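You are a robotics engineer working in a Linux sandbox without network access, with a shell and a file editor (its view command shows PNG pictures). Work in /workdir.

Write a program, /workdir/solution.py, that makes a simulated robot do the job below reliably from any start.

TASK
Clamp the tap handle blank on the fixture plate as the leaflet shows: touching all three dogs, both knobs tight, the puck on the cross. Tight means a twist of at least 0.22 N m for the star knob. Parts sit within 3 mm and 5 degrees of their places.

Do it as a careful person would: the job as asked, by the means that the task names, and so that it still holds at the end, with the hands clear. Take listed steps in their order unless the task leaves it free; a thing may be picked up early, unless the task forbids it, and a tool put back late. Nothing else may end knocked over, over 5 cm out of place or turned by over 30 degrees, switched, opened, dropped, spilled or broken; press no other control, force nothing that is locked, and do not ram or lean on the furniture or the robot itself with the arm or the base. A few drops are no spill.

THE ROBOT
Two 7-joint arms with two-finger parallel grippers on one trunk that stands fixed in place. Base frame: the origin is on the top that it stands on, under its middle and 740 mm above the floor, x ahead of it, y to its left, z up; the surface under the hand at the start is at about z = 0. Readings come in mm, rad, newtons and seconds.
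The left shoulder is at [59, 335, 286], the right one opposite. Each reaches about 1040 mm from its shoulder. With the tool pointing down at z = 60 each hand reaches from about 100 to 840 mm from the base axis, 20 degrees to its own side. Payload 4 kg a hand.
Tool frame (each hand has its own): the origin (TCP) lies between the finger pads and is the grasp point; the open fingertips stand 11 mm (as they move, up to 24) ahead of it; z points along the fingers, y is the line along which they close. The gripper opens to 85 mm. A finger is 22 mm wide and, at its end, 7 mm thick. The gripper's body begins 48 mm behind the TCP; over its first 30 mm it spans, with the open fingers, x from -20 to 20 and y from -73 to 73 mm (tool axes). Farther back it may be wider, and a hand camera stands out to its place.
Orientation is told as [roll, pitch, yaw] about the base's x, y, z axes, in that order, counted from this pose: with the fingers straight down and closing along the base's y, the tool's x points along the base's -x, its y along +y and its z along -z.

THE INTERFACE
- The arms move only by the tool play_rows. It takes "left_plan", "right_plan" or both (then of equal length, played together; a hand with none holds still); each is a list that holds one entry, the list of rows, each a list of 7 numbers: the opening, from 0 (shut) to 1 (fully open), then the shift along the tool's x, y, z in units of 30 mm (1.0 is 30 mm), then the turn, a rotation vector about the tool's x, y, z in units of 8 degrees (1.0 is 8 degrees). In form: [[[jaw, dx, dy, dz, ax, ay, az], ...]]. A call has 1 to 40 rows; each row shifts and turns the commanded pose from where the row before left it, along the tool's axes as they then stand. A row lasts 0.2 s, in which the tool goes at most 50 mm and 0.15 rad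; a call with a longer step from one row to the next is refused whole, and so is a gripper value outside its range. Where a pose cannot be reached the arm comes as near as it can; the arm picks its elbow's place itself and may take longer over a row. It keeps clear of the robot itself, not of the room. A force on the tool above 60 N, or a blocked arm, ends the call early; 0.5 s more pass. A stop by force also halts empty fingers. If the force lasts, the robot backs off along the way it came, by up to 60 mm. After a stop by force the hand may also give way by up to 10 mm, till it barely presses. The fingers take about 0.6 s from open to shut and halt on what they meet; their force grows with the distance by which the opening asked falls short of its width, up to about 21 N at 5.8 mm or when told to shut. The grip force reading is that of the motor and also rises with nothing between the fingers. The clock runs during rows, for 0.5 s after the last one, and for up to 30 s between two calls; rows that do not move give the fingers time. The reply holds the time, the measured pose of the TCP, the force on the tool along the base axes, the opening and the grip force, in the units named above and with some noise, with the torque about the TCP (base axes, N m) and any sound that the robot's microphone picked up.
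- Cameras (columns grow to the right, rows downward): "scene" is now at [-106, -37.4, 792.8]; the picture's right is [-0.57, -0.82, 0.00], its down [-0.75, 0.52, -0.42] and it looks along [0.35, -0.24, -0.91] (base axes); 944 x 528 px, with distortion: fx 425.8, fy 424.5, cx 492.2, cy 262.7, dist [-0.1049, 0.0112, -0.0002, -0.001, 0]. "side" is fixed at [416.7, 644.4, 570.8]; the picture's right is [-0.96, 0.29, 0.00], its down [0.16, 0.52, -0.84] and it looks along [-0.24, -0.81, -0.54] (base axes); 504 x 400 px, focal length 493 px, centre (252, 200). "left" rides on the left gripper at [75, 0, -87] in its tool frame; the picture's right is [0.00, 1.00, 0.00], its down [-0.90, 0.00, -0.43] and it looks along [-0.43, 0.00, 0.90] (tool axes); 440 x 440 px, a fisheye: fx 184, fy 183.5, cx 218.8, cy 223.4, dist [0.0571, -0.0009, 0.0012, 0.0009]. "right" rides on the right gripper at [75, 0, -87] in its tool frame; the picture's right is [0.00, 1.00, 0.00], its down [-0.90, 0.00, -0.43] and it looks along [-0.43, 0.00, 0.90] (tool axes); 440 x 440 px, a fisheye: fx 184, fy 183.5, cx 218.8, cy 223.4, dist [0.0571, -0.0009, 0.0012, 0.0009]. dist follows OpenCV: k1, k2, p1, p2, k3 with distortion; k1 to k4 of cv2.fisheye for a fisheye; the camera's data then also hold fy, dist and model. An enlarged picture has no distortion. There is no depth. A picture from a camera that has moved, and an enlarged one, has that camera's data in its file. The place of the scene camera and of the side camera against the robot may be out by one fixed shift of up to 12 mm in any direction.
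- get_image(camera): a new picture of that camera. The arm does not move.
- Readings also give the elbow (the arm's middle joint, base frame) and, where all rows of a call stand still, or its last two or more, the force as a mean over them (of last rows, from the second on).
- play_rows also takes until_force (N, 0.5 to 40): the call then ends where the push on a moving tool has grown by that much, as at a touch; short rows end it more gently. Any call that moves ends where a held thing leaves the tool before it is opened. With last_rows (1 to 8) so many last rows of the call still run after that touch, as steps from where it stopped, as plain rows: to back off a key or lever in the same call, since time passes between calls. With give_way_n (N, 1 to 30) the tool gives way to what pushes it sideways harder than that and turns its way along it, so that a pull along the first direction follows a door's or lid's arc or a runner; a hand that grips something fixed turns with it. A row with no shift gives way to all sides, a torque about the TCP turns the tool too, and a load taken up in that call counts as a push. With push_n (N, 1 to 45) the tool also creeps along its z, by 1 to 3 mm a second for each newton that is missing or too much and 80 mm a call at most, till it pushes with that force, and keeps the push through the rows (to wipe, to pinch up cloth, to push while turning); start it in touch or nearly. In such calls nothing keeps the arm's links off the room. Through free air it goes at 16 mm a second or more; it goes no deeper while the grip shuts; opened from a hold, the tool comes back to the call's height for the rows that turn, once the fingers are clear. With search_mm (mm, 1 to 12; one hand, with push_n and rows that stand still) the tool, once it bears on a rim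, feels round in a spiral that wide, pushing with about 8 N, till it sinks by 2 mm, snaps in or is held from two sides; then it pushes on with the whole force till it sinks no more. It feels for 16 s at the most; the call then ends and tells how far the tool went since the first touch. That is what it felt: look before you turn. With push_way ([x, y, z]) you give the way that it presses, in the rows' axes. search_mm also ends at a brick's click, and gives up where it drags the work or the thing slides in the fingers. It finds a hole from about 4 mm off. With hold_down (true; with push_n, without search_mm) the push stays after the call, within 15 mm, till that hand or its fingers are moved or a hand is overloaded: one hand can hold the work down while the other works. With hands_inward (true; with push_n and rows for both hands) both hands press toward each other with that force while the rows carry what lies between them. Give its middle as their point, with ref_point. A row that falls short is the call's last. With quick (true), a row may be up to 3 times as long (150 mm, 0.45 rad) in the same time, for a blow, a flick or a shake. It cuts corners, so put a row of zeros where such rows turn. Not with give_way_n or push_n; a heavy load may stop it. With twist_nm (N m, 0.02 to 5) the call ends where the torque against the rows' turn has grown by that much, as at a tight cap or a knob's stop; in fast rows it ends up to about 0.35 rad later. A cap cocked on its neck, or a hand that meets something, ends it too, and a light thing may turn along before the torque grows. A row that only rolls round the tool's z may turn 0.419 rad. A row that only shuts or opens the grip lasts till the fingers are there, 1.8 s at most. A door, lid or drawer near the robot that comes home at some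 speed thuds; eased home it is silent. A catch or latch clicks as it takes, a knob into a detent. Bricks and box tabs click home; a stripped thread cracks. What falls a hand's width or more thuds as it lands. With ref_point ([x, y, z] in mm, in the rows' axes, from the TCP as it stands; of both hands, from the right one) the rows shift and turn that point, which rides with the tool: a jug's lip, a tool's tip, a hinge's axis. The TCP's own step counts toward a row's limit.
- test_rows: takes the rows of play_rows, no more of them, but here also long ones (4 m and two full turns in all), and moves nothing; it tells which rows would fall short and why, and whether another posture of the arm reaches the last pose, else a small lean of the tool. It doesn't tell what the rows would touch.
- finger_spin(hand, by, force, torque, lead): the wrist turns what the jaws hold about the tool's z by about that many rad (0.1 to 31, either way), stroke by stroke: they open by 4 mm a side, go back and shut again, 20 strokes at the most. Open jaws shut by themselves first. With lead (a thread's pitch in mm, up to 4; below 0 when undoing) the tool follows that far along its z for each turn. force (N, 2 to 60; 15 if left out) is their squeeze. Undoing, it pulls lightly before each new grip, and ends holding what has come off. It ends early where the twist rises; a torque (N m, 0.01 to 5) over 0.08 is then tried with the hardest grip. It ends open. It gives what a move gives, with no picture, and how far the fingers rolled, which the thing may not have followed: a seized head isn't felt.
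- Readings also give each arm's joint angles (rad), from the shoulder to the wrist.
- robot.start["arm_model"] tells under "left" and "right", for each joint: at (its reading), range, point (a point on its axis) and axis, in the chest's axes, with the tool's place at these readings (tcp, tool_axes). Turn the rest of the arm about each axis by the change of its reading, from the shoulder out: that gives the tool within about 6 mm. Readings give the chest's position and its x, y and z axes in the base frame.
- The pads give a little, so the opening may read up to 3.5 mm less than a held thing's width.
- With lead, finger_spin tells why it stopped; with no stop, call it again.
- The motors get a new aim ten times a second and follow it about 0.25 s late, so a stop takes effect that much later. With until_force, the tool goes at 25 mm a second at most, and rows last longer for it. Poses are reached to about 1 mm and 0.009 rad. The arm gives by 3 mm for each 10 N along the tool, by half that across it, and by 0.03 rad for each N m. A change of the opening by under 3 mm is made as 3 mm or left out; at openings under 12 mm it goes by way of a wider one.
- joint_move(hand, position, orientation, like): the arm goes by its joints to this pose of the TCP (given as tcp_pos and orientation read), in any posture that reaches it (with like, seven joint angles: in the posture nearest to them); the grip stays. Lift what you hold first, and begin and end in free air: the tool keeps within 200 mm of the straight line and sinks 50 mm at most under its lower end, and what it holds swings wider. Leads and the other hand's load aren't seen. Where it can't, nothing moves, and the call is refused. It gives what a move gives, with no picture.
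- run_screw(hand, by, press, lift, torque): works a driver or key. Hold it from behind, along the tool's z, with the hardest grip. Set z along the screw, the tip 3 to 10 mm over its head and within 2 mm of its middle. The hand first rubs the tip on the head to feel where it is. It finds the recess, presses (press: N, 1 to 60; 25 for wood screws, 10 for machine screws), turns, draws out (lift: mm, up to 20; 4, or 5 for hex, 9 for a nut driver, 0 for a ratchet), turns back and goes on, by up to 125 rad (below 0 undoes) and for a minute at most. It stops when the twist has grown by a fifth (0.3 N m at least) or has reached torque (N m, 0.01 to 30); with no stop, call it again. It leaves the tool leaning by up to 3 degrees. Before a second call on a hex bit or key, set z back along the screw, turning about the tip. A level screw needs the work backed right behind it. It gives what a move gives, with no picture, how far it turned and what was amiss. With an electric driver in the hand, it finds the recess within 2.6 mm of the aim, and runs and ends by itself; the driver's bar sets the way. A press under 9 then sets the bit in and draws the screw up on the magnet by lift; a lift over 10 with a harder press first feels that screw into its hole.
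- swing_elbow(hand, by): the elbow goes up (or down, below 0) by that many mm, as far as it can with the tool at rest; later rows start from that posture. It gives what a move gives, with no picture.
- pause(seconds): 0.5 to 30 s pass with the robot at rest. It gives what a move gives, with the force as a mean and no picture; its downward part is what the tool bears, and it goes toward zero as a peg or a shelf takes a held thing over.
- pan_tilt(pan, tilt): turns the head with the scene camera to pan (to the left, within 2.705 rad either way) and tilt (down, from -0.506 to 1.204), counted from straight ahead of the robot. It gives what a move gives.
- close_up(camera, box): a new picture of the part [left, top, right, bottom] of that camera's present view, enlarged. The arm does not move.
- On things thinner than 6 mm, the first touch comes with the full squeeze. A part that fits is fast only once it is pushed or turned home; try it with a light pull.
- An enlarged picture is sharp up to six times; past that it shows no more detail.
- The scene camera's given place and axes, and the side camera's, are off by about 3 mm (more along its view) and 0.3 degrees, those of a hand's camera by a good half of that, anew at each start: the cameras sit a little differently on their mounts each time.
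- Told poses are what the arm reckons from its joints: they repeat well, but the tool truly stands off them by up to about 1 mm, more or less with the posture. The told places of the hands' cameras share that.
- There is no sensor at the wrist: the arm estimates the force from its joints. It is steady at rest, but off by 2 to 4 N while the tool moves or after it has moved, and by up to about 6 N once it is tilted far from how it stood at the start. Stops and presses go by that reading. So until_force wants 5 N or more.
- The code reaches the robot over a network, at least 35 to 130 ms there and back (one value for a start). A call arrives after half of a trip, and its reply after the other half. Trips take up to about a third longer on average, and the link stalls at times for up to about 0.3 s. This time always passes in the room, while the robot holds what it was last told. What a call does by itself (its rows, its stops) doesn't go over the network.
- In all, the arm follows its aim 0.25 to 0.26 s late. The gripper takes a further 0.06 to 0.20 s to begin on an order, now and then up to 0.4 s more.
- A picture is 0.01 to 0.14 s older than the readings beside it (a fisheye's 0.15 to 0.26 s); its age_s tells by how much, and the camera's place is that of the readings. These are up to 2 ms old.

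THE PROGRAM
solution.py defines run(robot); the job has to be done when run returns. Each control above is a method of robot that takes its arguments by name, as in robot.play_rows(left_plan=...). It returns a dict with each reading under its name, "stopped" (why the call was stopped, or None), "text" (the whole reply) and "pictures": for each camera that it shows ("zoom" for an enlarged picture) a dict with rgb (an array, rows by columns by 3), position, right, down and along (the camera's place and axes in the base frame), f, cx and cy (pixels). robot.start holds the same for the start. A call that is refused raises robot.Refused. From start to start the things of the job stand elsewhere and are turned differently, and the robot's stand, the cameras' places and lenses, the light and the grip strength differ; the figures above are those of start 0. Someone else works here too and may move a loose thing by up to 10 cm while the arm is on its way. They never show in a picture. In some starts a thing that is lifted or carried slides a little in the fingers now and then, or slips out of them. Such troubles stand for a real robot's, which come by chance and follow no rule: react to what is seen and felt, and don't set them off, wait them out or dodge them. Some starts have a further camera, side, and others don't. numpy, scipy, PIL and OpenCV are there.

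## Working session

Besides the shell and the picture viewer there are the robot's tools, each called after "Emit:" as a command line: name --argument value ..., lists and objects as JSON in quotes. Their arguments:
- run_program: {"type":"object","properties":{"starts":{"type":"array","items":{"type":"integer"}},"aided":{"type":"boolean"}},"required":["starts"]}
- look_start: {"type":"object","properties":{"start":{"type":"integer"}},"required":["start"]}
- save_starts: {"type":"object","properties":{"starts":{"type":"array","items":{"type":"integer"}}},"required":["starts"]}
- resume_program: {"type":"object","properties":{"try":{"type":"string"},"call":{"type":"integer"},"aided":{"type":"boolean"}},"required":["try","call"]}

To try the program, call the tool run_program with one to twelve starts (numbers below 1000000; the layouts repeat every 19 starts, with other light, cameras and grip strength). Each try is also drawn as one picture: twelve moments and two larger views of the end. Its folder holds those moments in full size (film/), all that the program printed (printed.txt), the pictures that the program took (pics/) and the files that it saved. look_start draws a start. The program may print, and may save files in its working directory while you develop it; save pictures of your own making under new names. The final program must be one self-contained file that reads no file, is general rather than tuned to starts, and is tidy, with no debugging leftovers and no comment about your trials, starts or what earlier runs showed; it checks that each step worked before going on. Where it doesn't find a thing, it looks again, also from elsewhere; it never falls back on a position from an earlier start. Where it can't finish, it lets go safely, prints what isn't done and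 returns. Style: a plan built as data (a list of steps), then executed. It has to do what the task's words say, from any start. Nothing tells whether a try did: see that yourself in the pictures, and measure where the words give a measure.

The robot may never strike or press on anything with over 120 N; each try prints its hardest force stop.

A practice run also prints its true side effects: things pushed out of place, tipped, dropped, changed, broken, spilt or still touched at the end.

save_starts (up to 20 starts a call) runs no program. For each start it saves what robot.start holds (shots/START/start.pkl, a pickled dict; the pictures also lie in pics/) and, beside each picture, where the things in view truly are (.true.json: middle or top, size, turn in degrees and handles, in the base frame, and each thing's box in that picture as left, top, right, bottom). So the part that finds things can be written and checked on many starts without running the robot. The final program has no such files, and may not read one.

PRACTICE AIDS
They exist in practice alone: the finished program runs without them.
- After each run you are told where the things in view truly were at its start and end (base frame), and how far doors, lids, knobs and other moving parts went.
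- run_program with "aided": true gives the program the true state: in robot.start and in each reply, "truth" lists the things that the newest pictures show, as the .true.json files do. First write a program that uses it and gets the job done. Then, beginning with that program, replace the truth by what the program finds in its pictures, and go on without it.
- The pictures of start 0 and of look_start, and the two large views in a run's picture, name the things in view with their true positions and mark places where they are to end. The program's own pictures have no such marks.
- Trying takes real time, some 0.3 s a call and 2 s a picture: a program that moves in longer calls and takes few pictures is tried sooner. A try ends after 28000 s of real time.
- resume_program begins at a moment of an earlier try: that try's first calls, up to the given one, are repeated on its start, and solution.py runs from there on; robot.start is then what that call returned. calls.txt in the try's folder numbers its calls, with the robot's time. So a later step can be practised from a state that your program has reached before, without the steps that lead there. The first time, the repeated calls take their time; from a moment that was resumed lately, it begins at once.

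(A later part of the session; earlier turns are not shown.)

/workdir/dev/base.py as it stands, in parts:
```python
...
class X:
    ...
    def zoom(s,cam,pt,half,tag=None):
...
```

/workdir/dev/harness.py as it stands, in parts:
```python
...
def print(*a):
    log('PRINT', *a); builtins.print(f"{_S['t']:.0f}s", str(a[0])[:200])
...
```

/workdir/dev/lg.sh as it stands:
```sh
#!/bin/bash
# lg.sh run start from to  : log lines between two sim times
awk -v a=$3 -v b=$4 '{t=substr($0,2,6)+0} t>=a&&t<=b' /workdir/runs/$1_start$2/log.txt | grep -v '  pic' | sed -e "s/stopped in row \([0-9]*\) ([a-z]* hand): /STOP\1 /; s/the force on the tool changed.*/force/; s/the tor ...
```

```bash
cd /workdir; dev/lg.sh 021 16 676 745 170; echo; dev/lg.sh 021 4 728 775 170
```

```text
[677.3 c390] R 17 jaw 50 -> [232.2 -625.2 336.] [0.1 -0.1 120.3] F [1.2 -1.3 -0.9] Tz -0.07 w 50.4 j [-0.7 0.1 0.4 1.7 -0. 1.4 0.] 
[683.5 c391] L 28 jaw 50 -> [200.8 -289.6 159.9] [-0.2 0. -151.3] F [0.7 0. 2.7] Tz -0.1 w 50.4 j [1.5 0.9 0.3 0.9 -0.3 1.3 -1.7] 
[683.5 c392] REVIEW knob moved [-0.2 -1. 0.] err [0.6 0.2 1.4] trueT0 yaw149.0 [0.16, 0.37, 0.52, 0.64, 0.0] lost []
[686.2 c393] L 10 jaw 50 UF7.0 -> [200.7 -288.5 119.4] [0.3 -0.1 -150.9] F [0. 0.3 3.6] Tz 0.16 w 50.4 j [1.5 0.9 0.3 1. -0.3 1.2 -1.7] 
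[688.2 c394] L 7 jaw 50 UF7.0 -> [200.7 -290.5 94.6] [0. 0.1 -150.5] F [-0.3 0.3 4.5] Tz 0.08 w 50.4 j [1.5 1. 0.3 1. -0.3 1.2 -1.7] 
[689.9 c395] L 1 jaw 0 -> [200.4 -290.1 95.] [-0.1 0. -150.5] F [-2.5 1.7 5.] Tz 0.09 w 37.2 j [1.5 1. 0.3 1. -0.3 1.2 -1.7] 
[692.0 c396] L 5 jaw 0 {'twist_nm': 0.25} -> [200.5 -289.8 94.4] [-0.1 0. 89.4] F [-5. 5.7 4.] Tz 0.04 w 37.2 j [1. 1.2 -1.1 1. 1. 1.4 -0.2] 
[694.2 c397] L 1 jaw 50 -> [200.6 -289.8 94.5] [-0.1 0.1 88.9] F [-1.7 -1.2 2.3] Tz -0.03 w 50.8 j [1. 1.2 -1.1 1. 1. 1.4 -0.2] 
[696.3 c398] L 5 jaw 50 -> [201.1 -290.8 94.4] [0.1 -0.3 -150.8] F [-0.5 0.8 2.4] Tz -0.11 w 50.8 j [1.5 1. 0.3 1. -0.3 1.2 -1.7] 
[697.9 c399] L 1 jaw 0 -> [200.4 -289.8 94.4] [-0.1 -0.3 -151.] F [-3.1 1.5 3.2] Tz -0.02 w 37.2 j [1.5 1. 0.3 1. -0.3 1.2 -1.7] 
[700.0 c400] L 5 jaw 0 {'twist_nm': 0.25} -> [200.5 -289.6 94.] [-0.2 0. 88.7] F [-4.1 4.6 2.4] Tz 0.02 w 37.2 j [1. 1.2 -1.1 1. 1. 1.4 -0.2] 
[701.8 c401] L 1 jaw 50 -> [200.7 -289.7 94.] [-0.2 0. 88.5] F [-0.7 -0.2 1.9] Tz 0.0 w 51.1 j [1. 1.2 -1.1 1. 1. 1.4 -0.2] 
[704.0 c402] L 5 jaw 50 -> [200.8 -290.4 93.9] [0.1 -0.2 -151.] F [-1.8 -0.9 3.] Tz -0.03 w 51.1 j [1.5 1. 0.3 1. -0.3 1.2 -1.7] 
[705.1 c403] L 1 jaw 0 -> [200.3 -290. 94.2] [-0.1 -0.2 -151.1] F [-4.1 -0.3 3.7] Tz -0.12 w 37.6 j [1.5 1. 0.3 1. -0.3 1.2 -1.7] 
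[707.2 c404] L 5 jaw 0 {'twist_nm': 0.25} -> [200.2 -289.7 93.7] [-0.2 -0.1 88.9] F [-3.8 4.7 4.4] Tz -0.01 w 37.6 j [1. 1.2 -1.1 1. 1. 1.4 -0.2] 
[709.0 c405] L 1 jaw 50 -> [200.3 -289.8 93.8] [-0.2 0. 88.8] F [-0.2 -0.7 1.3] Tz 0.01 w 51.1 j [1. 1.2 -1.1 1. 1. 1.4 -0.2] 
[711.1 c406] L 5 jaw 50 -> [201.2 -290.6 93.1] [0.1 -0.2 -151.5] F [-0.2 0.4 2.4] Tz -0.02 w 51.1 j [1.5 1. 0.3 1. -0.3 1.2 -1.7] 
[712.8 c407] L 1 jaw 0 -> [200.5 -289.7 93.6] [-0.3 0. -151.6] F [-1.8 3.4 5.1] Tz -0.09 w 37.2 j [1.5 1. 0.3 1. -0.3 1.2 -1.7] 
[715.5 c408] L 5 jaw 0 {'twist_nm': 0.25} -> [200.4 -289.7 93.2] [-0.2 -0.1 88.4] F [-2.9 2.7 6.1] Tz 0.05 w 37.2 j [1. 1.2 -1.1 1. 1. 1.4 -0.2] 
[717.3 c409] L 1 jaw 50 -> [200.4 -289.8 93.2] [-0.2 -0.1 88.3] F [0. -0.5 3.1] Tz 0.08 w 50.8 j [1. 1.2 -1.1 1. 1. 1.4 -0.2] 
[719.4 c410] L 5 jaw 50 -> [200.9 -290.6 92.6] [0. -0.1 -151.3] F [-0.3 0.3 0.9] Tz -0.05 w 51.1 j [1.5 1. 0.3 1. -0.3 1.2 -1.7] 
[721.0 c411] L 1 jaw 0 -> [201. -289.7 92.5] [-0.2 -0.1 -151.4] F [-0.8 3.4 2.3] Tz -0.07 w 37.2 j [1.5 1. 0.3 1. -0.3 1.2 -1.7] 
[723.1 c412] L 5 jaw 0 {'twist_nm': 0.25} -> [200.4 -290.4 92.] [-0.2 0.1 88.3] F [-2.9 3.2 1.8] Tz -0.01 w 37.2 j [1. 1.2 -1.1 1. 1. 1.4 -0.2] 
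[724.1 c413] L 1 jaw 50 -> [201.5 -290.6 92.4] [-0.2 0.1 88.7] F [-0.1 1.1 1.5] Tz -0.07 w 50.8 j [1. 1.2 -1.1 1. 1. 1.4 -0.2] 
[726.2 c414] L 5 jaw 50 -> [201.1 -290.7 92.6] [0.2 -0.2 -151.8] F [-0.4 -0.2 0.5] Tz -0.16 w 50.8 j [1.5 1. 0.3 1. -0.3 1.2 -1.7] 
[727.3 c415] L 1 jaw 0 -> [200.5 -290. 92.8] [-0.1 -0.1 -151.9] F [-1.9 3.4 2.6] Tz -0.06 w 37.2 j [1.5 1. 0.3 1. -0.3 1.2 -1.7] 
[729.4 c416] L 5 jaw 0 {'twist_nm': 0.25} -> [200.4 -289.9 92.4] [-0.2 0.1 87.9] F [-3.2 3.2 3.7] Tz 0.07 w 37.2 j [1. 1.2 -1.1 1. 1. 1.4 -0.2] 
[730.8 c417] L 1 jaw 50 -> [200.5 -290. 92.6] [-0.2 0.2 87.7] F [-0.7 -0.3 1.8] Tz 0.06 w 50.8 j [1. 1.2 -1.1 1. 1. 1.4 -0.2] 
[730.8 c417] PRINT Trouble with "tighten the knob at (90, -20)": row 1 steps farther than a row can; nothing moved
[732.0 c418] L 3 jaw 50 -> [200.4 -290.3 156.8] [-0.2 0.2 88.2] F [0. -0.7 3.7] Tz -0.17 w 50.8 j [1. 1.1 -1.1 0.9 0.9 1.5 -0.2] 
[732.0 c418] STEP tighten the knob at (90, -20) cpu 27
[736.4 c419] L 18 jaw 50 -> [201.1 -290. 158.9] [-0.2 0.1 -150.7] F [-0.7 -0.4 0.3] Tz -0.1 w 50.8 j [1.1 1. -0.8 0.9 0.6 1.4 -2.2] 
[738.2 c420] SWING {'hand': 'left', 'by': 44.65429410911605} [1.2 0.9 -0.3 0.9 0.2 1.3 -2.] [174.1 13.9 539.] [200.9 -290.1 159.] None
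[738.2 c421] REVIEW knob moved [0.9 0.7 0.] err [1.6 0.9 3.4] trueT0 yaw148.0 [0.18, 0.48, 0.41, 0.52, 0.0] lost []
[740.7 c422] L 9 jaw 50 UF7.0 -> [201.1 -287.8 118.5] [-0.2 0.1 -151.7] F [-0.6 -0.2 2.] Tz 0.01 w 50.8 j [1.2 1. -0.3 1. 0.2 1.2 -2.] 
[742.5 c423] L 6 jaw 50 UF7.0 -> [202. -289.8 93.7] [0.1 -0.2 -152.3] F [-0.7 -0.7 2.1] Tz 0.1 w 50.8 j [1.2 1. -0.3 1. 0.2 1.2 -2.] 
[743.6 c424] L 1 jaw 0 -> [201.7 -289.3 94.1] [0. -0.2 -152.3] F [-1.3 1.1 2.8] Tz 0.07 w 37.2 j [1.2 1. -0.3 1. 0.2 1.2 -2.] 

[730.0 c429] L 10 jaw 0 {'twist_nm': 0.25} -> [249.6 -239. 101.3] [0. 0. 20.9] F [-0.8 1.4 -0.6] Tz -0.06 w 38.0 j [0.9 1. -0.7 1.2 0.6 1.2 1.1] STOP9 torque
[731.4 c430] L 1 jaw 50 -> [249.6 -239. 101.3] [0. 0. 20.9] F [-0.7 1.3 -0.5] Tz -0.04 w 50.4 j [0.9 1. -0.7 1.2 0.6 1.2 1.1] 
[733.0 c431] L 1 jaw 0 -> [249.6 -239. 101.4] [0. 0. 20.9] F [-0.6 1.4 -0.4] Tz -0.05 w 38.0 j [0.9 1. -0.7 1.2 0.6 1.2 1.1] 
[739.0 c432] L 25 jaw 0 {'twist_nm': 0.4} -> [249.6 -239. 101.4] [0. 0. -8.8] F [-1.4 1.6 0.3] Tz 0.06 w 38.0 j [0.9 1. -0.8 1.2 0.7 1.2 1.6] 
[740.0 c433] L 1 jaw 50 -> [249.5 -238.9 101.3] [0. 0. -8.8] F [-1.5 2. 0.1] Tz 0.04 w 50.4 j [0.9 1. -0.8 1.2 0.7 1.2 1.6] 
[741.1 c434] L 3 jaw 50 -> [249.2 -238.7 166.7] [-0.1 0. -8.8] F [1.7 0.9 0.4] Tz -0.14 w 50.4 j [0.9 0.9 -0.8 1.1 0.7 1.4 1.7] 
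[741.1 c434] INSPECT knob [250.2 -239.5 73.5] T0.0 h-8.8 {'expected': True}
[748.7 c435] L 35 jaw 50 -> [231.6 623.8 338.] [-0.2 0.3 -120.] F [1. 0.5 -0.9] Tz -0.21 w 50.4 j [-0.8 0.1 0.2 1.7 -0. 1.4 0.] 
[753.6 c436] R 21 jaw 50 -> [257.4 -277. 183.5] [-13.4 -6.6 -89.3] F [0.5 -1.8 -0.6] Tz -0.05 w 50.4 j [0.2 0.1 -0.1 2.2 0.1 1.1 1.2] 
[756.0 c438] R 9 jaw 50 -> [245.1 -330.5 194.5] [-1.5 -15.1 -149.7] F [0.6 -1.3 0.1] Tz -0.06 w 50.4 j [0.2 0.1 0.1 2.2 0.1 1.1 0.4] 
[756.0 c439] found knob [249.2 -239.2 79.4] T0.0 h-6.5 err [-0.8 -0.2 0.4] trueT0 yaw53.0 [0.63]
[756.0 c439] AGAIN 
[756.0 c439] PRINT Trouble with "tighten the knob at (90, -20)": the knob is not tight on its bar
[756.0 c439] STEP tighten the knob at (90, -20) cpu 28
[759.5 c440] R 14 jaw 50 -> [229.4 -624.6 335.3] [0.1 -0.1 119.9] F [0.2 -1.7 0.5] Tz 0.09 w 50.4 j [-0.4 0.1 0.7 1.7 -0. 1.4 0.1] 
[766.1 c441] L 30 jaw 50 -> [248. -238.7 169.1] [0.1 -0.2 -126.4] F [2. -0.7 0.3] Tz -0.05 w 50.4 j [1.2 0.8 -0.2 1.1 0.1 1.2 -2.3] 
[766.1 c442] REVIEW knob moved [0.7 0.1 0.] err [-0.1 -0. 0.4] trueT0 yaw53.0 [0.44, 0.36, 0.4, 0.67] lost []
[768.8 c443] L 10 jaw 50 UF7.0 -> [250.4 -239.2 127.1] [-0.2 0.1 -127.4] F [-0.2 -1. 0.9] Tz -0.01 w 50.4 j [1.2 0.9 -0.2 1.1 0.1 1.2 -2.3] 
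[770.5 c444] L 6 jaw 50 UF7.0 -> [249.7 -239.2 101.7] [0.1 0.1 -127.] F [0.7 -1.8 1.5] Tz 0.03 w 50.4 j [1.2 0.9 -0.2 1.2 0.2 1.1 -2.3] 
[771.7 c445] L 1 jaw 0 -> [249.4 -239. 102.] [0. 0.1 -127.] F [-1.6 -1. 1.6] Tz 0.01 w 37.6 j [1.2 0.9 -0.2 1.2 0.1 1.1 -2.3] 
```

```bash
cd /workdir; dev/lg.sh 021 9 14 26 260; echo; dev/lg.sh 021 9 210 222.9 | head -14; echo;  dev/lg.sh 021 4 205 222; echo; grep -E 'found (puck|post|dog)' runs/021_start4/log.txt | head -7 | cut -c1-150; echo; dev/lg.sh 021 6 490 515 | head -24; grep -h HOLD runs/021_*/log.txt | sed 's/  */ /g' | cut -c16-190
```

```text
[23.6 c12] L 27 jaw 85 -> [254.5 -52.4 131.4] [0. 0. 45.7] F [0.1 0.5 0.4] Tz -0.03 w 85.2 j [0.7 0.6 -0.5 1.8 0.4 0.9 0.9] 
[23.6 c12] PRINT Trouble with "survey the plate at (0, 0)": the left hand did not arrive (it fell short)
[23.6 c12] STEP survey the plate at (0, 0) cpu 5
[23.6 c12] OVERVIEW

[210.9 c130] L 10 jaw 25 UF7.0 -> [248.5 235.1 81.5] [0.1 -14.9 165.2] F [-0.1 -0.1 0.9] Tz 0.02 w 25.6 j [0.7 0.4 0.4 2.3 -0.3 0.7 0.2] 
[212.7 c131] L 6 jaw 25 UF7.0 -> [244.3 236.3 57.3] [0.1 -14.9 165.3] F [-1.4 -1.7 -0.4] Tz 0.24 w 25.6 j [0.6 0.5 0.3 2.4 -0.3 0.6 0.2] 
[213.9 c132] L 1 jaw 0 -> [244.3 236.2 57.4] [0.1 -14.9 165.3] F [-1.4 -1.6 0.] Tz 0.21 w 15.9 j [0.6 0.5 0.3 2.4 -0.3 0.6 0.2] 
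[215.0 c133] L 3 jaw 0 -> [244. 235. 132.5] [-0.2 -14.9 165.4] F [-1.5 -1.1 -1.4] Tz 0.06 w 0.0 j [0.8 0.3 0.4 2.3 -0.2 0.9 0.1] STOP3 the held thing left the tool; the commanded pose is now the measu
[215.0 c133] PRINT Trouble with "put the dog at (90, 70)": the dog slipped out of the fingers
[216.0 c134] L 1 jaw 9 -> [244. 235.1 132.4] [-0.2 -15. 165.4] F [-1.5 -1.2 -1.4] Tz 0.06 w 10.0 j [0.8 0.3 0.4 2.3 -0.2 0.9 0.1] 
[216.0 c134] HANDVIEW [246.8 234.3 20.] 131.31370849898477
[217.2 c135] L 3 jaw 9 -> [263.1 223.4 185.] [0.5 -14.8 149.7] F [-1. -0.5 -1.4] Tz 0.07 w 10.0 j [0.8 0.2 0.4 2.1 -0.1 1.1 0.1] 
[217.2 c136] INSPECT dog [244.4 267.7 24.6] T95.0 h-80.0 {}
[219.8 c137] L 3 jaw 9 -> [267.8 255.6 137.5] [3.7 -14.9 149.4] F [-0.7 -0.7 0.9] Tz 0.09 w 10.0 j [0.7 0.3 0.4 2.2 -0.1 0.9 0.4] 
[222.5 c139] L 10 jaw 9 -> [203.8 235.5 138.9] [28.8 -8.4 87.9] F [-0.6 -0.4 -0.9] Tz -0.07 w 10.0 j [0.6 0.4 0.1 2.2 -0.1 1.1 1.2] 
[222.5 c140] identify 0.57 dog [242.1 270.3 19.1] T89.6 h25.4
[222.5 c140] found dog [242.1 270.3 19.1] T89.6 h25.4 err [-0.9 0.3 -0.9] trueT90 yaw-173.0 [0.57]
[222.5 c140] STEP put the dog at (90, 70) cpu 28

[205.2 c132] R 21 jaw 85 -> [366.6 -268.6 120.9] [-0.1 -0.2 -90.1] F [0. -0.8 0.4] Tz 0.04 w 85.1 j [-0.4 0.4 -0.8 2.2 0.5 0.7 0.8] 
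[209.3 c134] R 17 jaw 85 -> [353.3 -247.3 122.1] [-0.2 0.1 150.] F [0.1 -1.5 -0.1] Tz 0.04 w 85.1 j [0.1 0.3 -0.2 2.2 0.1 0.6 -0.9] 
[209.3 c135] found dog [340.4 -239.6 22.6] T0.0 h148.1 err [0.4 0.4 0.6] trueT0 yaw-167.0 [0.66]
[209.3 c135] STEP put the strip at (-2, 34.5) cpu 22
[209.3 c135] PICK right strip [310.5 -539.7 28.] T0.0 h1.6 cost 6.2 width 55 lean 8 8 to [301.1 -150.8 18.]
[211.8 c136] R 9 jaw 64 -> [322.6 -539.8 111.7] [0.1 -7.9 -178.5] F [0.7 0.2 0.3] Tz 0.14 w 64.1 j [-0.8 0.5 -0.2 2. 0.3 0.8 0.4] 
[211.8 c137] REVIEW strip moved [4. 1.7 0.] err [4.5 1. 2.] trueT0 yaw1.0 [0.38, 0.69, 0.54, 0.0] lost []
[211.8 c137] PRINT Trouble with "put the strip at (-2, 34.5)": something has moved at the strip
[211.8 c137] STEP put the strip at (-2, 34.5) cpu 22
[211.8 c137] PICK right strip [314.5 -538. 28.] T0.0 h1.5 cost 5.6 width 55 lean 8 8 to [301.1 -150.8 18.]
[212.9 c138] R 2 jaw 64 -> [326.3 -537.3 113.1] [0.1 -7.9 -178.4] F [1.8 -2.2 0.2] Tz -0.06 w 64.4 j [-0.8 0.5 -0.2 2. 0.3 0.8 0.4] 
[212.9 c139] REVIEW strip moved [0.4 -0.1 -0.] err [4.9 0.9 2.] trueT0 yaw1.0 [0.39, 0.69, 0.56, 0.0] lost []
[215.6 c140] R 10 jaw 64 UF7.0 -> [321.2 -537.9 73.2] [-0.3 -8.2 -178.4] F [1.3 -1.6 1.6] Tz 0.01 w 64.1 j [-0.8 0.5 -0.2 2.1 0.3 0.7 0.3] 
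[217.6 c141] R 7 jaw 64 UF7.0 -> [318.1 -537.9 48.] [-0.3 -8.2 -178.4] F [1.3 -2. 1.5] Tz 0.02 w 64.1 j [-0.8 0.6 -0.2 2.1 0.3 0.6 0.3] 
[219.2 c142] R 1 jaw 0 -> [318.2 -538. 48.2] [0. -8.1 -178.5] F [0.4 -1.9 -0.1] Tz -0.07 w 54.7 j [-0.7 0.6 -0.2 2.1 0.3 0.6 0.3] 
[220.4 c143] R 3 jaw 0 -> [318. -538. 112.3] [0. -8.2 -178.4] F [0.3 -0.9 -0.5] Tz 0.12 w 54.7 j [-0.8 0.4 -0.3 2.1 0.3 0.8 0.4] 

[  86.0 c47]   found puck [244.9 193.3  16.2] T178.4 h178.7 err [-0.1  0.3 -3.8] trueT0 yaw67.0 [0.58]
[  91.8 c51]   found dog [366.2  61.1  31.6] T0.0 h-9.1 err [0.2 0.1 1.6] trueT0 yaw-9.0 [0.58]
[  95.9 c55]   found dog [332.  171.1  31.1] T0.0 h2.5 err [0.  0.1 1.1] trueT0 yaw-69.0 [0.65]
[  99.4 c59]   found dog [413.  222.4  19.2] T0.0 h6.4 err [-0.   0.4  1.2] trueT0 yaw-102.0 [0.56]
[ 116.8 c71]   found post [166.8 200.8  23.7] T0.0 h-1.3 err [-0.2 -0.2  0.7] trueT0 yaw128.0 [0.65]
[ 121.8 c75]   found post [426.7 176.6  14. ] T64.6 h-170.7 err [-0.3 -0.4 -0. ] trueT66 yaw-74.0 [0.55]
[ 147.6 c96]   found dog [294.9 -14.6  23.6] T0.0 h120.0 err [-0.1  0.4  1.6] trueT0 yaw1.0 [0.65]

[490.2 c296] R 1 jaw 0 -> [238.7 1.4 47.3] [-0.2 -0.3 -74.2] F [1. 0.4 2.] Tz -0.06 w 16.0 j [1. 0.6 -0. 2.1 0. 0.5 0.7] 
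[491.6 c297] R 4 jaw 0 -> [239. 0.9 131.3] [-0.2 -0.3 -74.3] F [2. -0.6 -0.1] Tz -0.03 w 16.0 j [1. 0.4 -0.1 2. 0. 0.7 0.7] 
[492.9 c298] R 3 jaw 0 -> [237.4 1.7 130.7] [0.2 0.2 -82.7] F [0.7 -0.2 -1.] Tz 0.02 w 16.0 j [1.1 0.4 -0. 2. 0. 0.7 0.6] 
[492.9 c299] HOLD dog shift [0. 0. 0.] turn [0. 0. 0.] | old err [-0.4 1. 0.] trueT1 yaw-57.0 | new err [-0.4 1. 0.] trueT1 yaw-57.0 sup 0.53 0.54 pic 90
[494.3 c301] R 2 jaw 0 -> [239.3 1.5 131.4] [0.1 -0.3 -83.2] F [0.8 -0.7 -1.3] Tz 0.01 w 16.0 j [1.1 0.4 -0. 2. 0. 0.7 0.6] 
[497.7 c302] R 14 jaw 0 UF7.0 -> [239.2 1.1 67.1] [-0.3 0.2 -83.2] F [0.8 -2.1 1.5] Tz 0.02 w 16.0 j [1.1 0.5 -0. 2.1 0. 0.5 0.6] 
[498.7 c303] R 2 jaw 0 -> [239.4 1.8 65.7] [0.2 0.1 -83.1] F [1.2 -1.5 1.2] Tz 0.07 w 16.0 j [1.1 0.5 -0. 2.1 0. 0.5 0.6] 
[500.2 c304] R 6 jaw 0 UF6 -> [240. 1.5 55.2] [0.1 0.1 -83.2] F [1.6 -1.7 2.5] Tz 0.1 w 16.0 j [1.1 0.6 -0. 2.1 0. 0.5 0.6] STOP4 force
[501.3 c305] R 4 jaw 0 UF6 -> [240. 1.5 54.9] [0.1 0.1 -83.2] F [0.8 -0.8 0.9] Tz -0.01 w 16.0 j [1.1 0.6 -0. 2.1 0. 0.5 0.6] STOP2 force
[501.3 c305] LOWER left 7.0 plate moved [1.9 0.5] -0.29
[509.2 c306] R 3 jaw 0 {'push_n': 10, 'search_mm': 4, 'push_way': [--1.0]} -> [239.3 2. 47.2] [0.8 -0.3 -84.] F [3.3 0. 1.6] Tz 0.01 w 16.0 j [1.1 0.6 0. 2.1 0. 0.5 0.6] STOP3 sank
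[509.2 c306] SEARCH sank 7.7
[510.2 c307] R 1 jaw 25 -> [239.2 2.1 47.2] [0.8 -0.3 -84.] F [2.5 0.3 1.4] Tz -0.01 w 24.5 j [1.1 0.6 0. 2.1 0. 0.5 0.6] 
[511.4 c308] R 3 jaw 25 -> [238. 2.3 112.7] [0.9 -0.3 -84.] F [2.1 -0.6 0.6] Tz 0.13 w 24.5 j [1.1 0.4 -0. 2. 0. 0.7 0.6] 
[511.4 c308] INSPECT dog [240.5 -6.9 21.6] T0.0 h-84.0 {'expected': np.True_}
[512.5 c309] R 2 jaw 25 -> [240.7 -28.6 121.1] [0. -0.1 -89.9] F [0.8 -1.5 -0.2] Tz 0.02 w 24.5 j [1. 0.4 0. 2.1 0. 0.7 0.5] 
[514.5 c311] R 6 jaw 25 -> [293.4 -72.1 121.1] [-0.2 0.1 -120.2] F [1.1 0.2 1.8] Tz 0.01 w 24.5 j [0.9 0.4 0.1 2.1 -0.1 0.7 0.3] 
[514.5 c312] found dog [240.3 -7.8 22.4] T0.0 h-94.3 err [-0.7 -0.8 0.4] trueT0 yaw-58.0 [0.5]
[514.5 c312] STEP snug the strip at (-2, 34.5) cpu 26
[514.5 c312] PRINT Trouble with "snug the strip at (-2, 34.5)": there is no way to push the strip
[514.5 c312] STEP snug the strip at (-2, 34.5) cpu 26
[514.5 c312] PRINT Trouble with "snug the strip at (-2, 34.5)": there is no way to push the strip
[514.5 c312] STEP snug the strip at (-2, 34.5) cpu 26
[514.5 c312] PRINT Trouble with "snug the strip at (-2, 34.5)": there is no way to push the strip
LD dog shift [-0.9 -0. 1.8] turn [0. 0. 0.] | old err [-0.2 -0.2 0.3] trueT0 yaw-82.0 | new err [-1.1 0. -1.5] trueT0 yaw-82.0 sup 0.56 0.58 pic 40
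OLD dog shift [-1.8 -0. 2.3] turn [-0. 0. 0.] | old err [0.5 0.1 0.5] trueT1 yaw43.0 | new err [-1.5 1.2 -1.2] trueT1 yaw43.0 sup 0.59 0.62 pic 45
OLD dog shift [-1.7 0. 2.4] turn [ 0. -0. 0.] | old err [1.1 0.3 1.2] trueT2 yaw153.0 | new err [-1.1 0.3 -0.7] trueT2 yaw153.0 sup 0.55 0.57 pic 50
OLD strip shift [0. 0. 0.] turn [0. 0. 0.] | old err [ 0.3 -0.2 0.3] trueT0 yaw90.0 | new err [ 0.3 -0.2 0.3] trueT0 yaw90.0 sup 0.43 0.46 pic 55
OLD blank shift [-0.4 -0. 1.6] turn [-0. -0. 0.] | old err [-0.3 -0.5 -0.4] trueT0 yaw90.0 | new err [-0.4 -1.3 -1.8] trueT0 yaw90.0 sup 0.46 0.52 pic 64
OLD post shift [-0.6 -0. 1.4] turn [ 0. -0. -0.] | old err [0.5 0.2 0.7] trueT1 yaw-130.0 | new err [-0.1 -0.4 -0.5] trueT1 yaw-130.0 sup 0.57 0.63 pic 72
OLD post shift [0. 0. 0.] turn [0. 0. 0.] | old err [ 0.5 -0.4 0.5] trueT0 yaw-127.0 | new err [ 0.5 -0.4 0.5] trueT0 yaw-127.0 sup 0.46 0.46 pic 77
OLD bar shift [-1.3 0. 2.3] turn [ 0. 0. -0.] | old err [0.1 0.2 0.9] trueT0 yaw-90.0 | new err [-1.5 0.2 -1.2] trueT0 yaw-90.0 sup 0.74 0.76 pic 82
OLD bar shift [0. 0. 0.] turn [0. 0. 0.] | old err [-0.6 0.7 -0.5] trueT0 yaw-91.0 | new err [-0.6 0.7 -0.5] trueT0 yaw-91.0 sup 0.66 0.67 pic 87
OLD knob shift [0. 0. 0.] turn [0. 0. 0.] | old err [-1. -0.5 -0.7] trueT1 yaw-150.0 | new err [-1. -0.5 -0.7] trueT1 yaw-150.0 sup 0.61 0.65 pic 92
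OLD knob shift [0. 0. 0.] turn [0. 0. 0.] | old err [-0.4 -0. 0.5] trueT3 yaw-90.0 | new err [-0.4 -0. 0.5] trueT3 yaw-90.0 sup 0.57 0.57 pic 97
OLD puck shift [0. 0. 0.] turn [0. 0. 0.] | old err [-0.4 0.6 0. ] trueT3 yaw-55.0 | new err [-0.4 0.6 0. ] trueT3 yaw-55.0 sup 0.62 0.61 pic 109
LD dog shift [-1.1 -0. 2.4] turn [0. 0. 0.] | old err [-0. -0.4 1.6] trueT1 yaw1.0 | new err [-0.6 0.6 -0.7] trueT1 yaw1.0 sup 0.55 0.58 pic 40
OLD dog shift [-2.2 -0. 1.5] turn [0. 0. 0.] | old err [ 1.5 -0.6 0.9] trueT1 yaw-100.0 | new err [-0.4 0.5 -0.6] trueT1 yaw-100.0 sup 0.56 0.56 pic 45
OLD dog shift [-0.9 -0. 1.4] turn [0. 0. 0.] | old err [ 0.6 -0.4 1.2] trueT1 yaw-167.0 | new err [-0.2 0. -0.2] trueT1 yaw-167.0 sup 0.55 0.57 pic 50
OLD strip shift [-3.7 0. 4.2] turn [ 0. 0. -0.] | old err [-0.4 5.2 2.7] trueT0 yaw89.0 | new err [-0.4 1. -0.9] trueT0 yaw89.0 sup 0.45 0.45 pic 56
OLD blank shift [0. 0. 0.] turn [0. 0. 0.] | old err [-0.3 0.6 -0.8] trueT0 yaw90.0 | new err [-0.3 0.6 -0.8] trueT0 yaw90.0 sup 0.47 0.52 pic 66
OLD post shift [-1.2 0. 2.9] turn [-0. -0. -0.] | old err [0.3 0.2 1.9] trueT1 yaw145.0 | new err [-1.6 0.2 -0.6] trueT1 yaw145.0 sup 0.57 0.6 pic 74
OLD post shift [-0.9 0. 2.9] turn [ 0. -0. -0.] | old err [1.9 0.4 2.3] trueT1 yaw-69.0 | new err [-0.2 -0.2 0.3] trueT1 yaw-69.0 sup 0.48 0.48 pic 79
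OLD dog shift [-2. -0. 2.8] turn [0. 0. 0.] | old err [-0.6 -1.5 1.2] trueT1 yaw1.0 | new err [-0.7 0.5 -1.6] trueT1 yaw1.0 sup 0.61 0.61 pic 84
OLD dog shift [0. 0. 0.] turn [0. 0. 0.] | old err [-0.3 0.6 -1.1] trueT0 yaw1.0 | new err [-0.3 0.6 -1.1] trueT0 yaw1.0 sup 0.6 0.62 pic 86
OLD bar shift [-0.8 -0. 2.1] turn [ 0. -0. 0.] | old err [-1.4 0.5 -0.1] trueT0 yaw-90.0 | new err [-2.5 0.5 -2.1] trueT0 yaw-90.0 sup 0.74 0.75 pic 91
OLD bar shift [0. 0. 0.] turn [0. 0. 0.] | old err [-0.4 -0.1 0.1] trueT0 yaw-90.0 | new err [-0.4 -0.1 0.1] trueT0 yaw-90.0 sup 0.72 0.72 pic 96
OLD knob shift [0. 0. 0.] turn [0. 0. 0.] | old err [-0. 0.3 1.3] trueT2 yaw-150.0 | new err [-0. 0.3 1.3] trueT2 yaw-150.0 sup 0.54 0.55 pic 101
OLD knob shift [0. 0. 0.] turn [0. 0. 0.] | old err [-0.1 0.1 0.5] trueT0 yaw-89.0 | new err [-0.1 0.1 0.5] trueT0 yaw-89.0 sup 0.62 0.63 pic 106
LD dog shift [0.4 0. 2.7] turn [0. 0. 0.] | old err [-1.6 -0.7 0.4] trueT0 yaw-48.0 | new err [-1.3 -0.7 -2.3] trueT0 yaw-48.0 sup 0.55 0.56 pic 40
OLD dog shift [-1.4 0. 2.6] turn [ 0. -0. 0.] | old err [-0.6 -0.6 0.4] trueT1 yaw8.0 | new err [-2.6 -0.2 -1.7] trueT1 yaw8.0 sup 0.62 0.62 pic 45
OLD dog shift [0. 0. 0.] turn [0. 0. 0.] | old err [-1.2 -0.7 -0.6] trueT1 yaw-167.0 | new err [-1.2 -0.7 -0.6] trueT1 yaw-167.0 sup 0.56 0.57 pic 50
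OLD strip shift [0. 0. 0.] turn [0. 0. 0.] | old err [ 0.2 0.2 -0.8] trueT1 yaw96.0 | new err [ 0.2 0.2 -0.8] trueT1 yaw96.0 sup 0.56 0.62 pic 55
OLD blank shift [0. 0. 0.] turn [0. 0. 0.] | old err [-0.4 1.1 -0.6] trueT0 yaw96.0 | new err [-0.4 1.1 -0.6] trueT0 yaw96.0 sup 0.54 0.57 pic 66
OLD post shift [0. 0. 0.] turn [0. 0. 0.] | old err [-0.6 0.7 -0.2] trueT0 yaw131.0 | new err [-0.6 0.7 -0.2] trueT0 yaw131.0 sup 0.58 0.58 pic 80
OLD post shift [0. 0. 0.] turn [0. 0. 0.] | old err [-1. -0.6 -0.3] trueT0 yaw78.0 | new err [-1. -0.6 -0.3] trueT0 yaw78.0 sup 0.46 0.48 pic 85
OLD dog shift [0. 0. 0.] turn [0. 0. 0.] | old err [-0.4 1. 0. ] trueT1 yaw-57.0 | new err [-0.4 1. 0. ] trueT1 yaw-57.0 sup 0.53 0.54 pic 90
LD dog shift [-1.4 -0. 1.3] turn [ 0. -0. 0.] | old err [-0.1 -0.3 0.2] trueT1 yaw-60.0 | new err [ 0.6 1.3 -0.7] trueT1 yaw-60.0 sup 0.5 0.5 pic 47
OLD dog shift [-1.2 0. 1.8] turn [ 0. -0. 0.] | old err [ 0.5 0.3 -0.2] trueT2 yaw-8.0 | new err [ 0.8 1.9 -1.7] trueT2 yaw-8.0 sup 0.44 0.44 pic 52
```

```bash
cd /workdir; grep -n -A9 'INSPECT puck' runs/021_start4/log.txt | grep -E 'pic|ident|INSPECT' | cut -c1-150; grep -B1 'REVIEW strip' runs/021_start4/log.txt | head -2| cut -c1-150; sed -n 10,14p runs/021_start9/calls.txt | cut -c1-400; cat > dev/pic.py <<'E'
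import sys,glob,cv2,numpy as np
run,start=sys.argv[1:3]; idx=[int(a) for a in sys.argv[3:]]
fs=sorted(glob.glob(f'/workdir/runs/{run}_start{start}/pics/*zoom.png'))
ims=[cv2.resize(cv2.imread(fs[i-1]),(420,420)) for i in idx]
n=min(len(ims),3 if len(ims)!=4 else 4)
while len(ims)%n: ims.append(ims[0]*0)
cv2.imwrite('/tmp/a.png',np.vstack([np.hstack(ims[i:i+n]) for i in range(0,len(ims),n)]))
E
cat runs/021_start4/pics/$(ls runs/021_start4/pics | grep zoom.json | sed -n 23p)
```

```text
60:[  73.1 c42]  INSPECT puck [243.7 192.2  22. ] T0.0 h0.0 {}
63-[  83.5 c45]    pic 23 {'camera': 'left', 'box': [153, 139, 248, 234]}
65-[  86.0 c47]    pic 24 {'camera': 'left', 'box': [220, 104, 318, 197]}
66-[  86.0 c47]   identify 0.61 puck [244.9 193.3  16.2] T178.4 h178.7
68-[  86.0 c47]  INSPECT dog [373.8  63.8  17.2] T0.0 h0.0 {}
[ 211.8 c137]    pic 54 {'camera': 'right', 'box': [109, 110, 327, 329]}
[ 211.8 c137]  REVIEW strip moved [4.  1.7 0. ] err [4.5 1.  2. ] trueT0 yaw1.0 [0.38, 0.69, 0.0, 0.54, 0.0, 0.0, 0.0, 0.0, 0.0, 0.0, 0.0, 0.0] lost [
10 13.3 s close_up
11 13.4 s close_up
12 23.6 s play_rows
13 29.6 s play_rows
14 30.9 s pan_tilt
{"position": [244.6, 137.8, 199.8], "right": [-0.839, 0.4774, 0.2611], "down": [0.5436, 0.7139, 0.4414], "along": [0.0244, 0.5123, -0.8584], "f": 774.4, "cx": 306.9, "cy": 393.3, "age_s": 0.227}
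```

```bash
cd /workdir; python dev/pic.py 021 4 23 24 54; python -c "
import cv2,glob
print({cv2.imread(f).shape for f in glob.glob('runs/021_start4/pics/*zoom.png')})"; grep -n 'Trouble\|SURVEY' runs/021_start9/log.txt | head -3 | cut -c1-200; sed -n 12,22p runs/021_start9/log.txt | cut -c1-250
```

```text
{(523, 944, 3), (440, 440, 3)}
16:[  23.6 c12] PRINT Trouble with "survey the plate at (0, 0)": the left hand did not arrive (it fell short)
43:[  63.9 c35]  SURVEY [('plate [265.2 -75.4  35. ] T0.0 h-25.6', 'err [-0.8 -0.4 -0. ] trueT0 yaw-26.0'), ('board [288.2 250.1  14. ] T0.0 h0.2', 'no truth'), ('leaflet [465.7 -47.5   0. ] T59.0 h0.
197:[ 215.0 c133] PRINT Trouble with "put the dog at (90, 70)": the dog slipped out of the fingers
[  12.4 c11]  FIXTURE plate [259.5 -76.   41.2] T0.0 h-25.7 err [-6.5 -1.   6.2] trueT0 yaw-26.0
[  12.4 c11]  FIXTURE board [284.6 250.4  17.6] T0.0 h-0.0 no truth
[  12.4 c11]  FIXTURE leaflet [464.2 -47.   -0.5] T59.0 h-0.1 no truth
[  23.6 c12]     L 27 jaw 85  -> [254.5 -52.4 131.4] [ 0.   0.  45.7] F [0.1 0.5 0.4] Tz -0.03 w 85.2 j [ 0.7  0.6 -0.5  1.8  0.4  0.9  0.9]  
[  23.6 c12] PRINT Trouble with "survey the plate at (0, 0)": the left hand did not arrive (it fell short)
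[  23.6 c12] STEP survey the plate at (0, 0) cpu 5
[  23.6 c12]  OVERVIEW
[  29.6 c13]     L 27 jaw 85  -> [230.2 625.7 334.3] [   0.2   -0.2 -120. ] F [ 0.6 -0.8 -1.3] Tz -0.02 w 85.2 j [-0.6  0.1  0.5  1.7 -0.   1.4  0.1]  
[  30.9 c16]    pic 8 {'camera': 'scene', 'box': [199, 13, 938, 420]}
[  30.9 c17]    pic 9 {'camera': 'scene', 'box': [255, 188, 534, 344]}
[  30.9 c18]    pic 10 {'camera': 'scene', 'box': [453, 215, 739, 374]}
```

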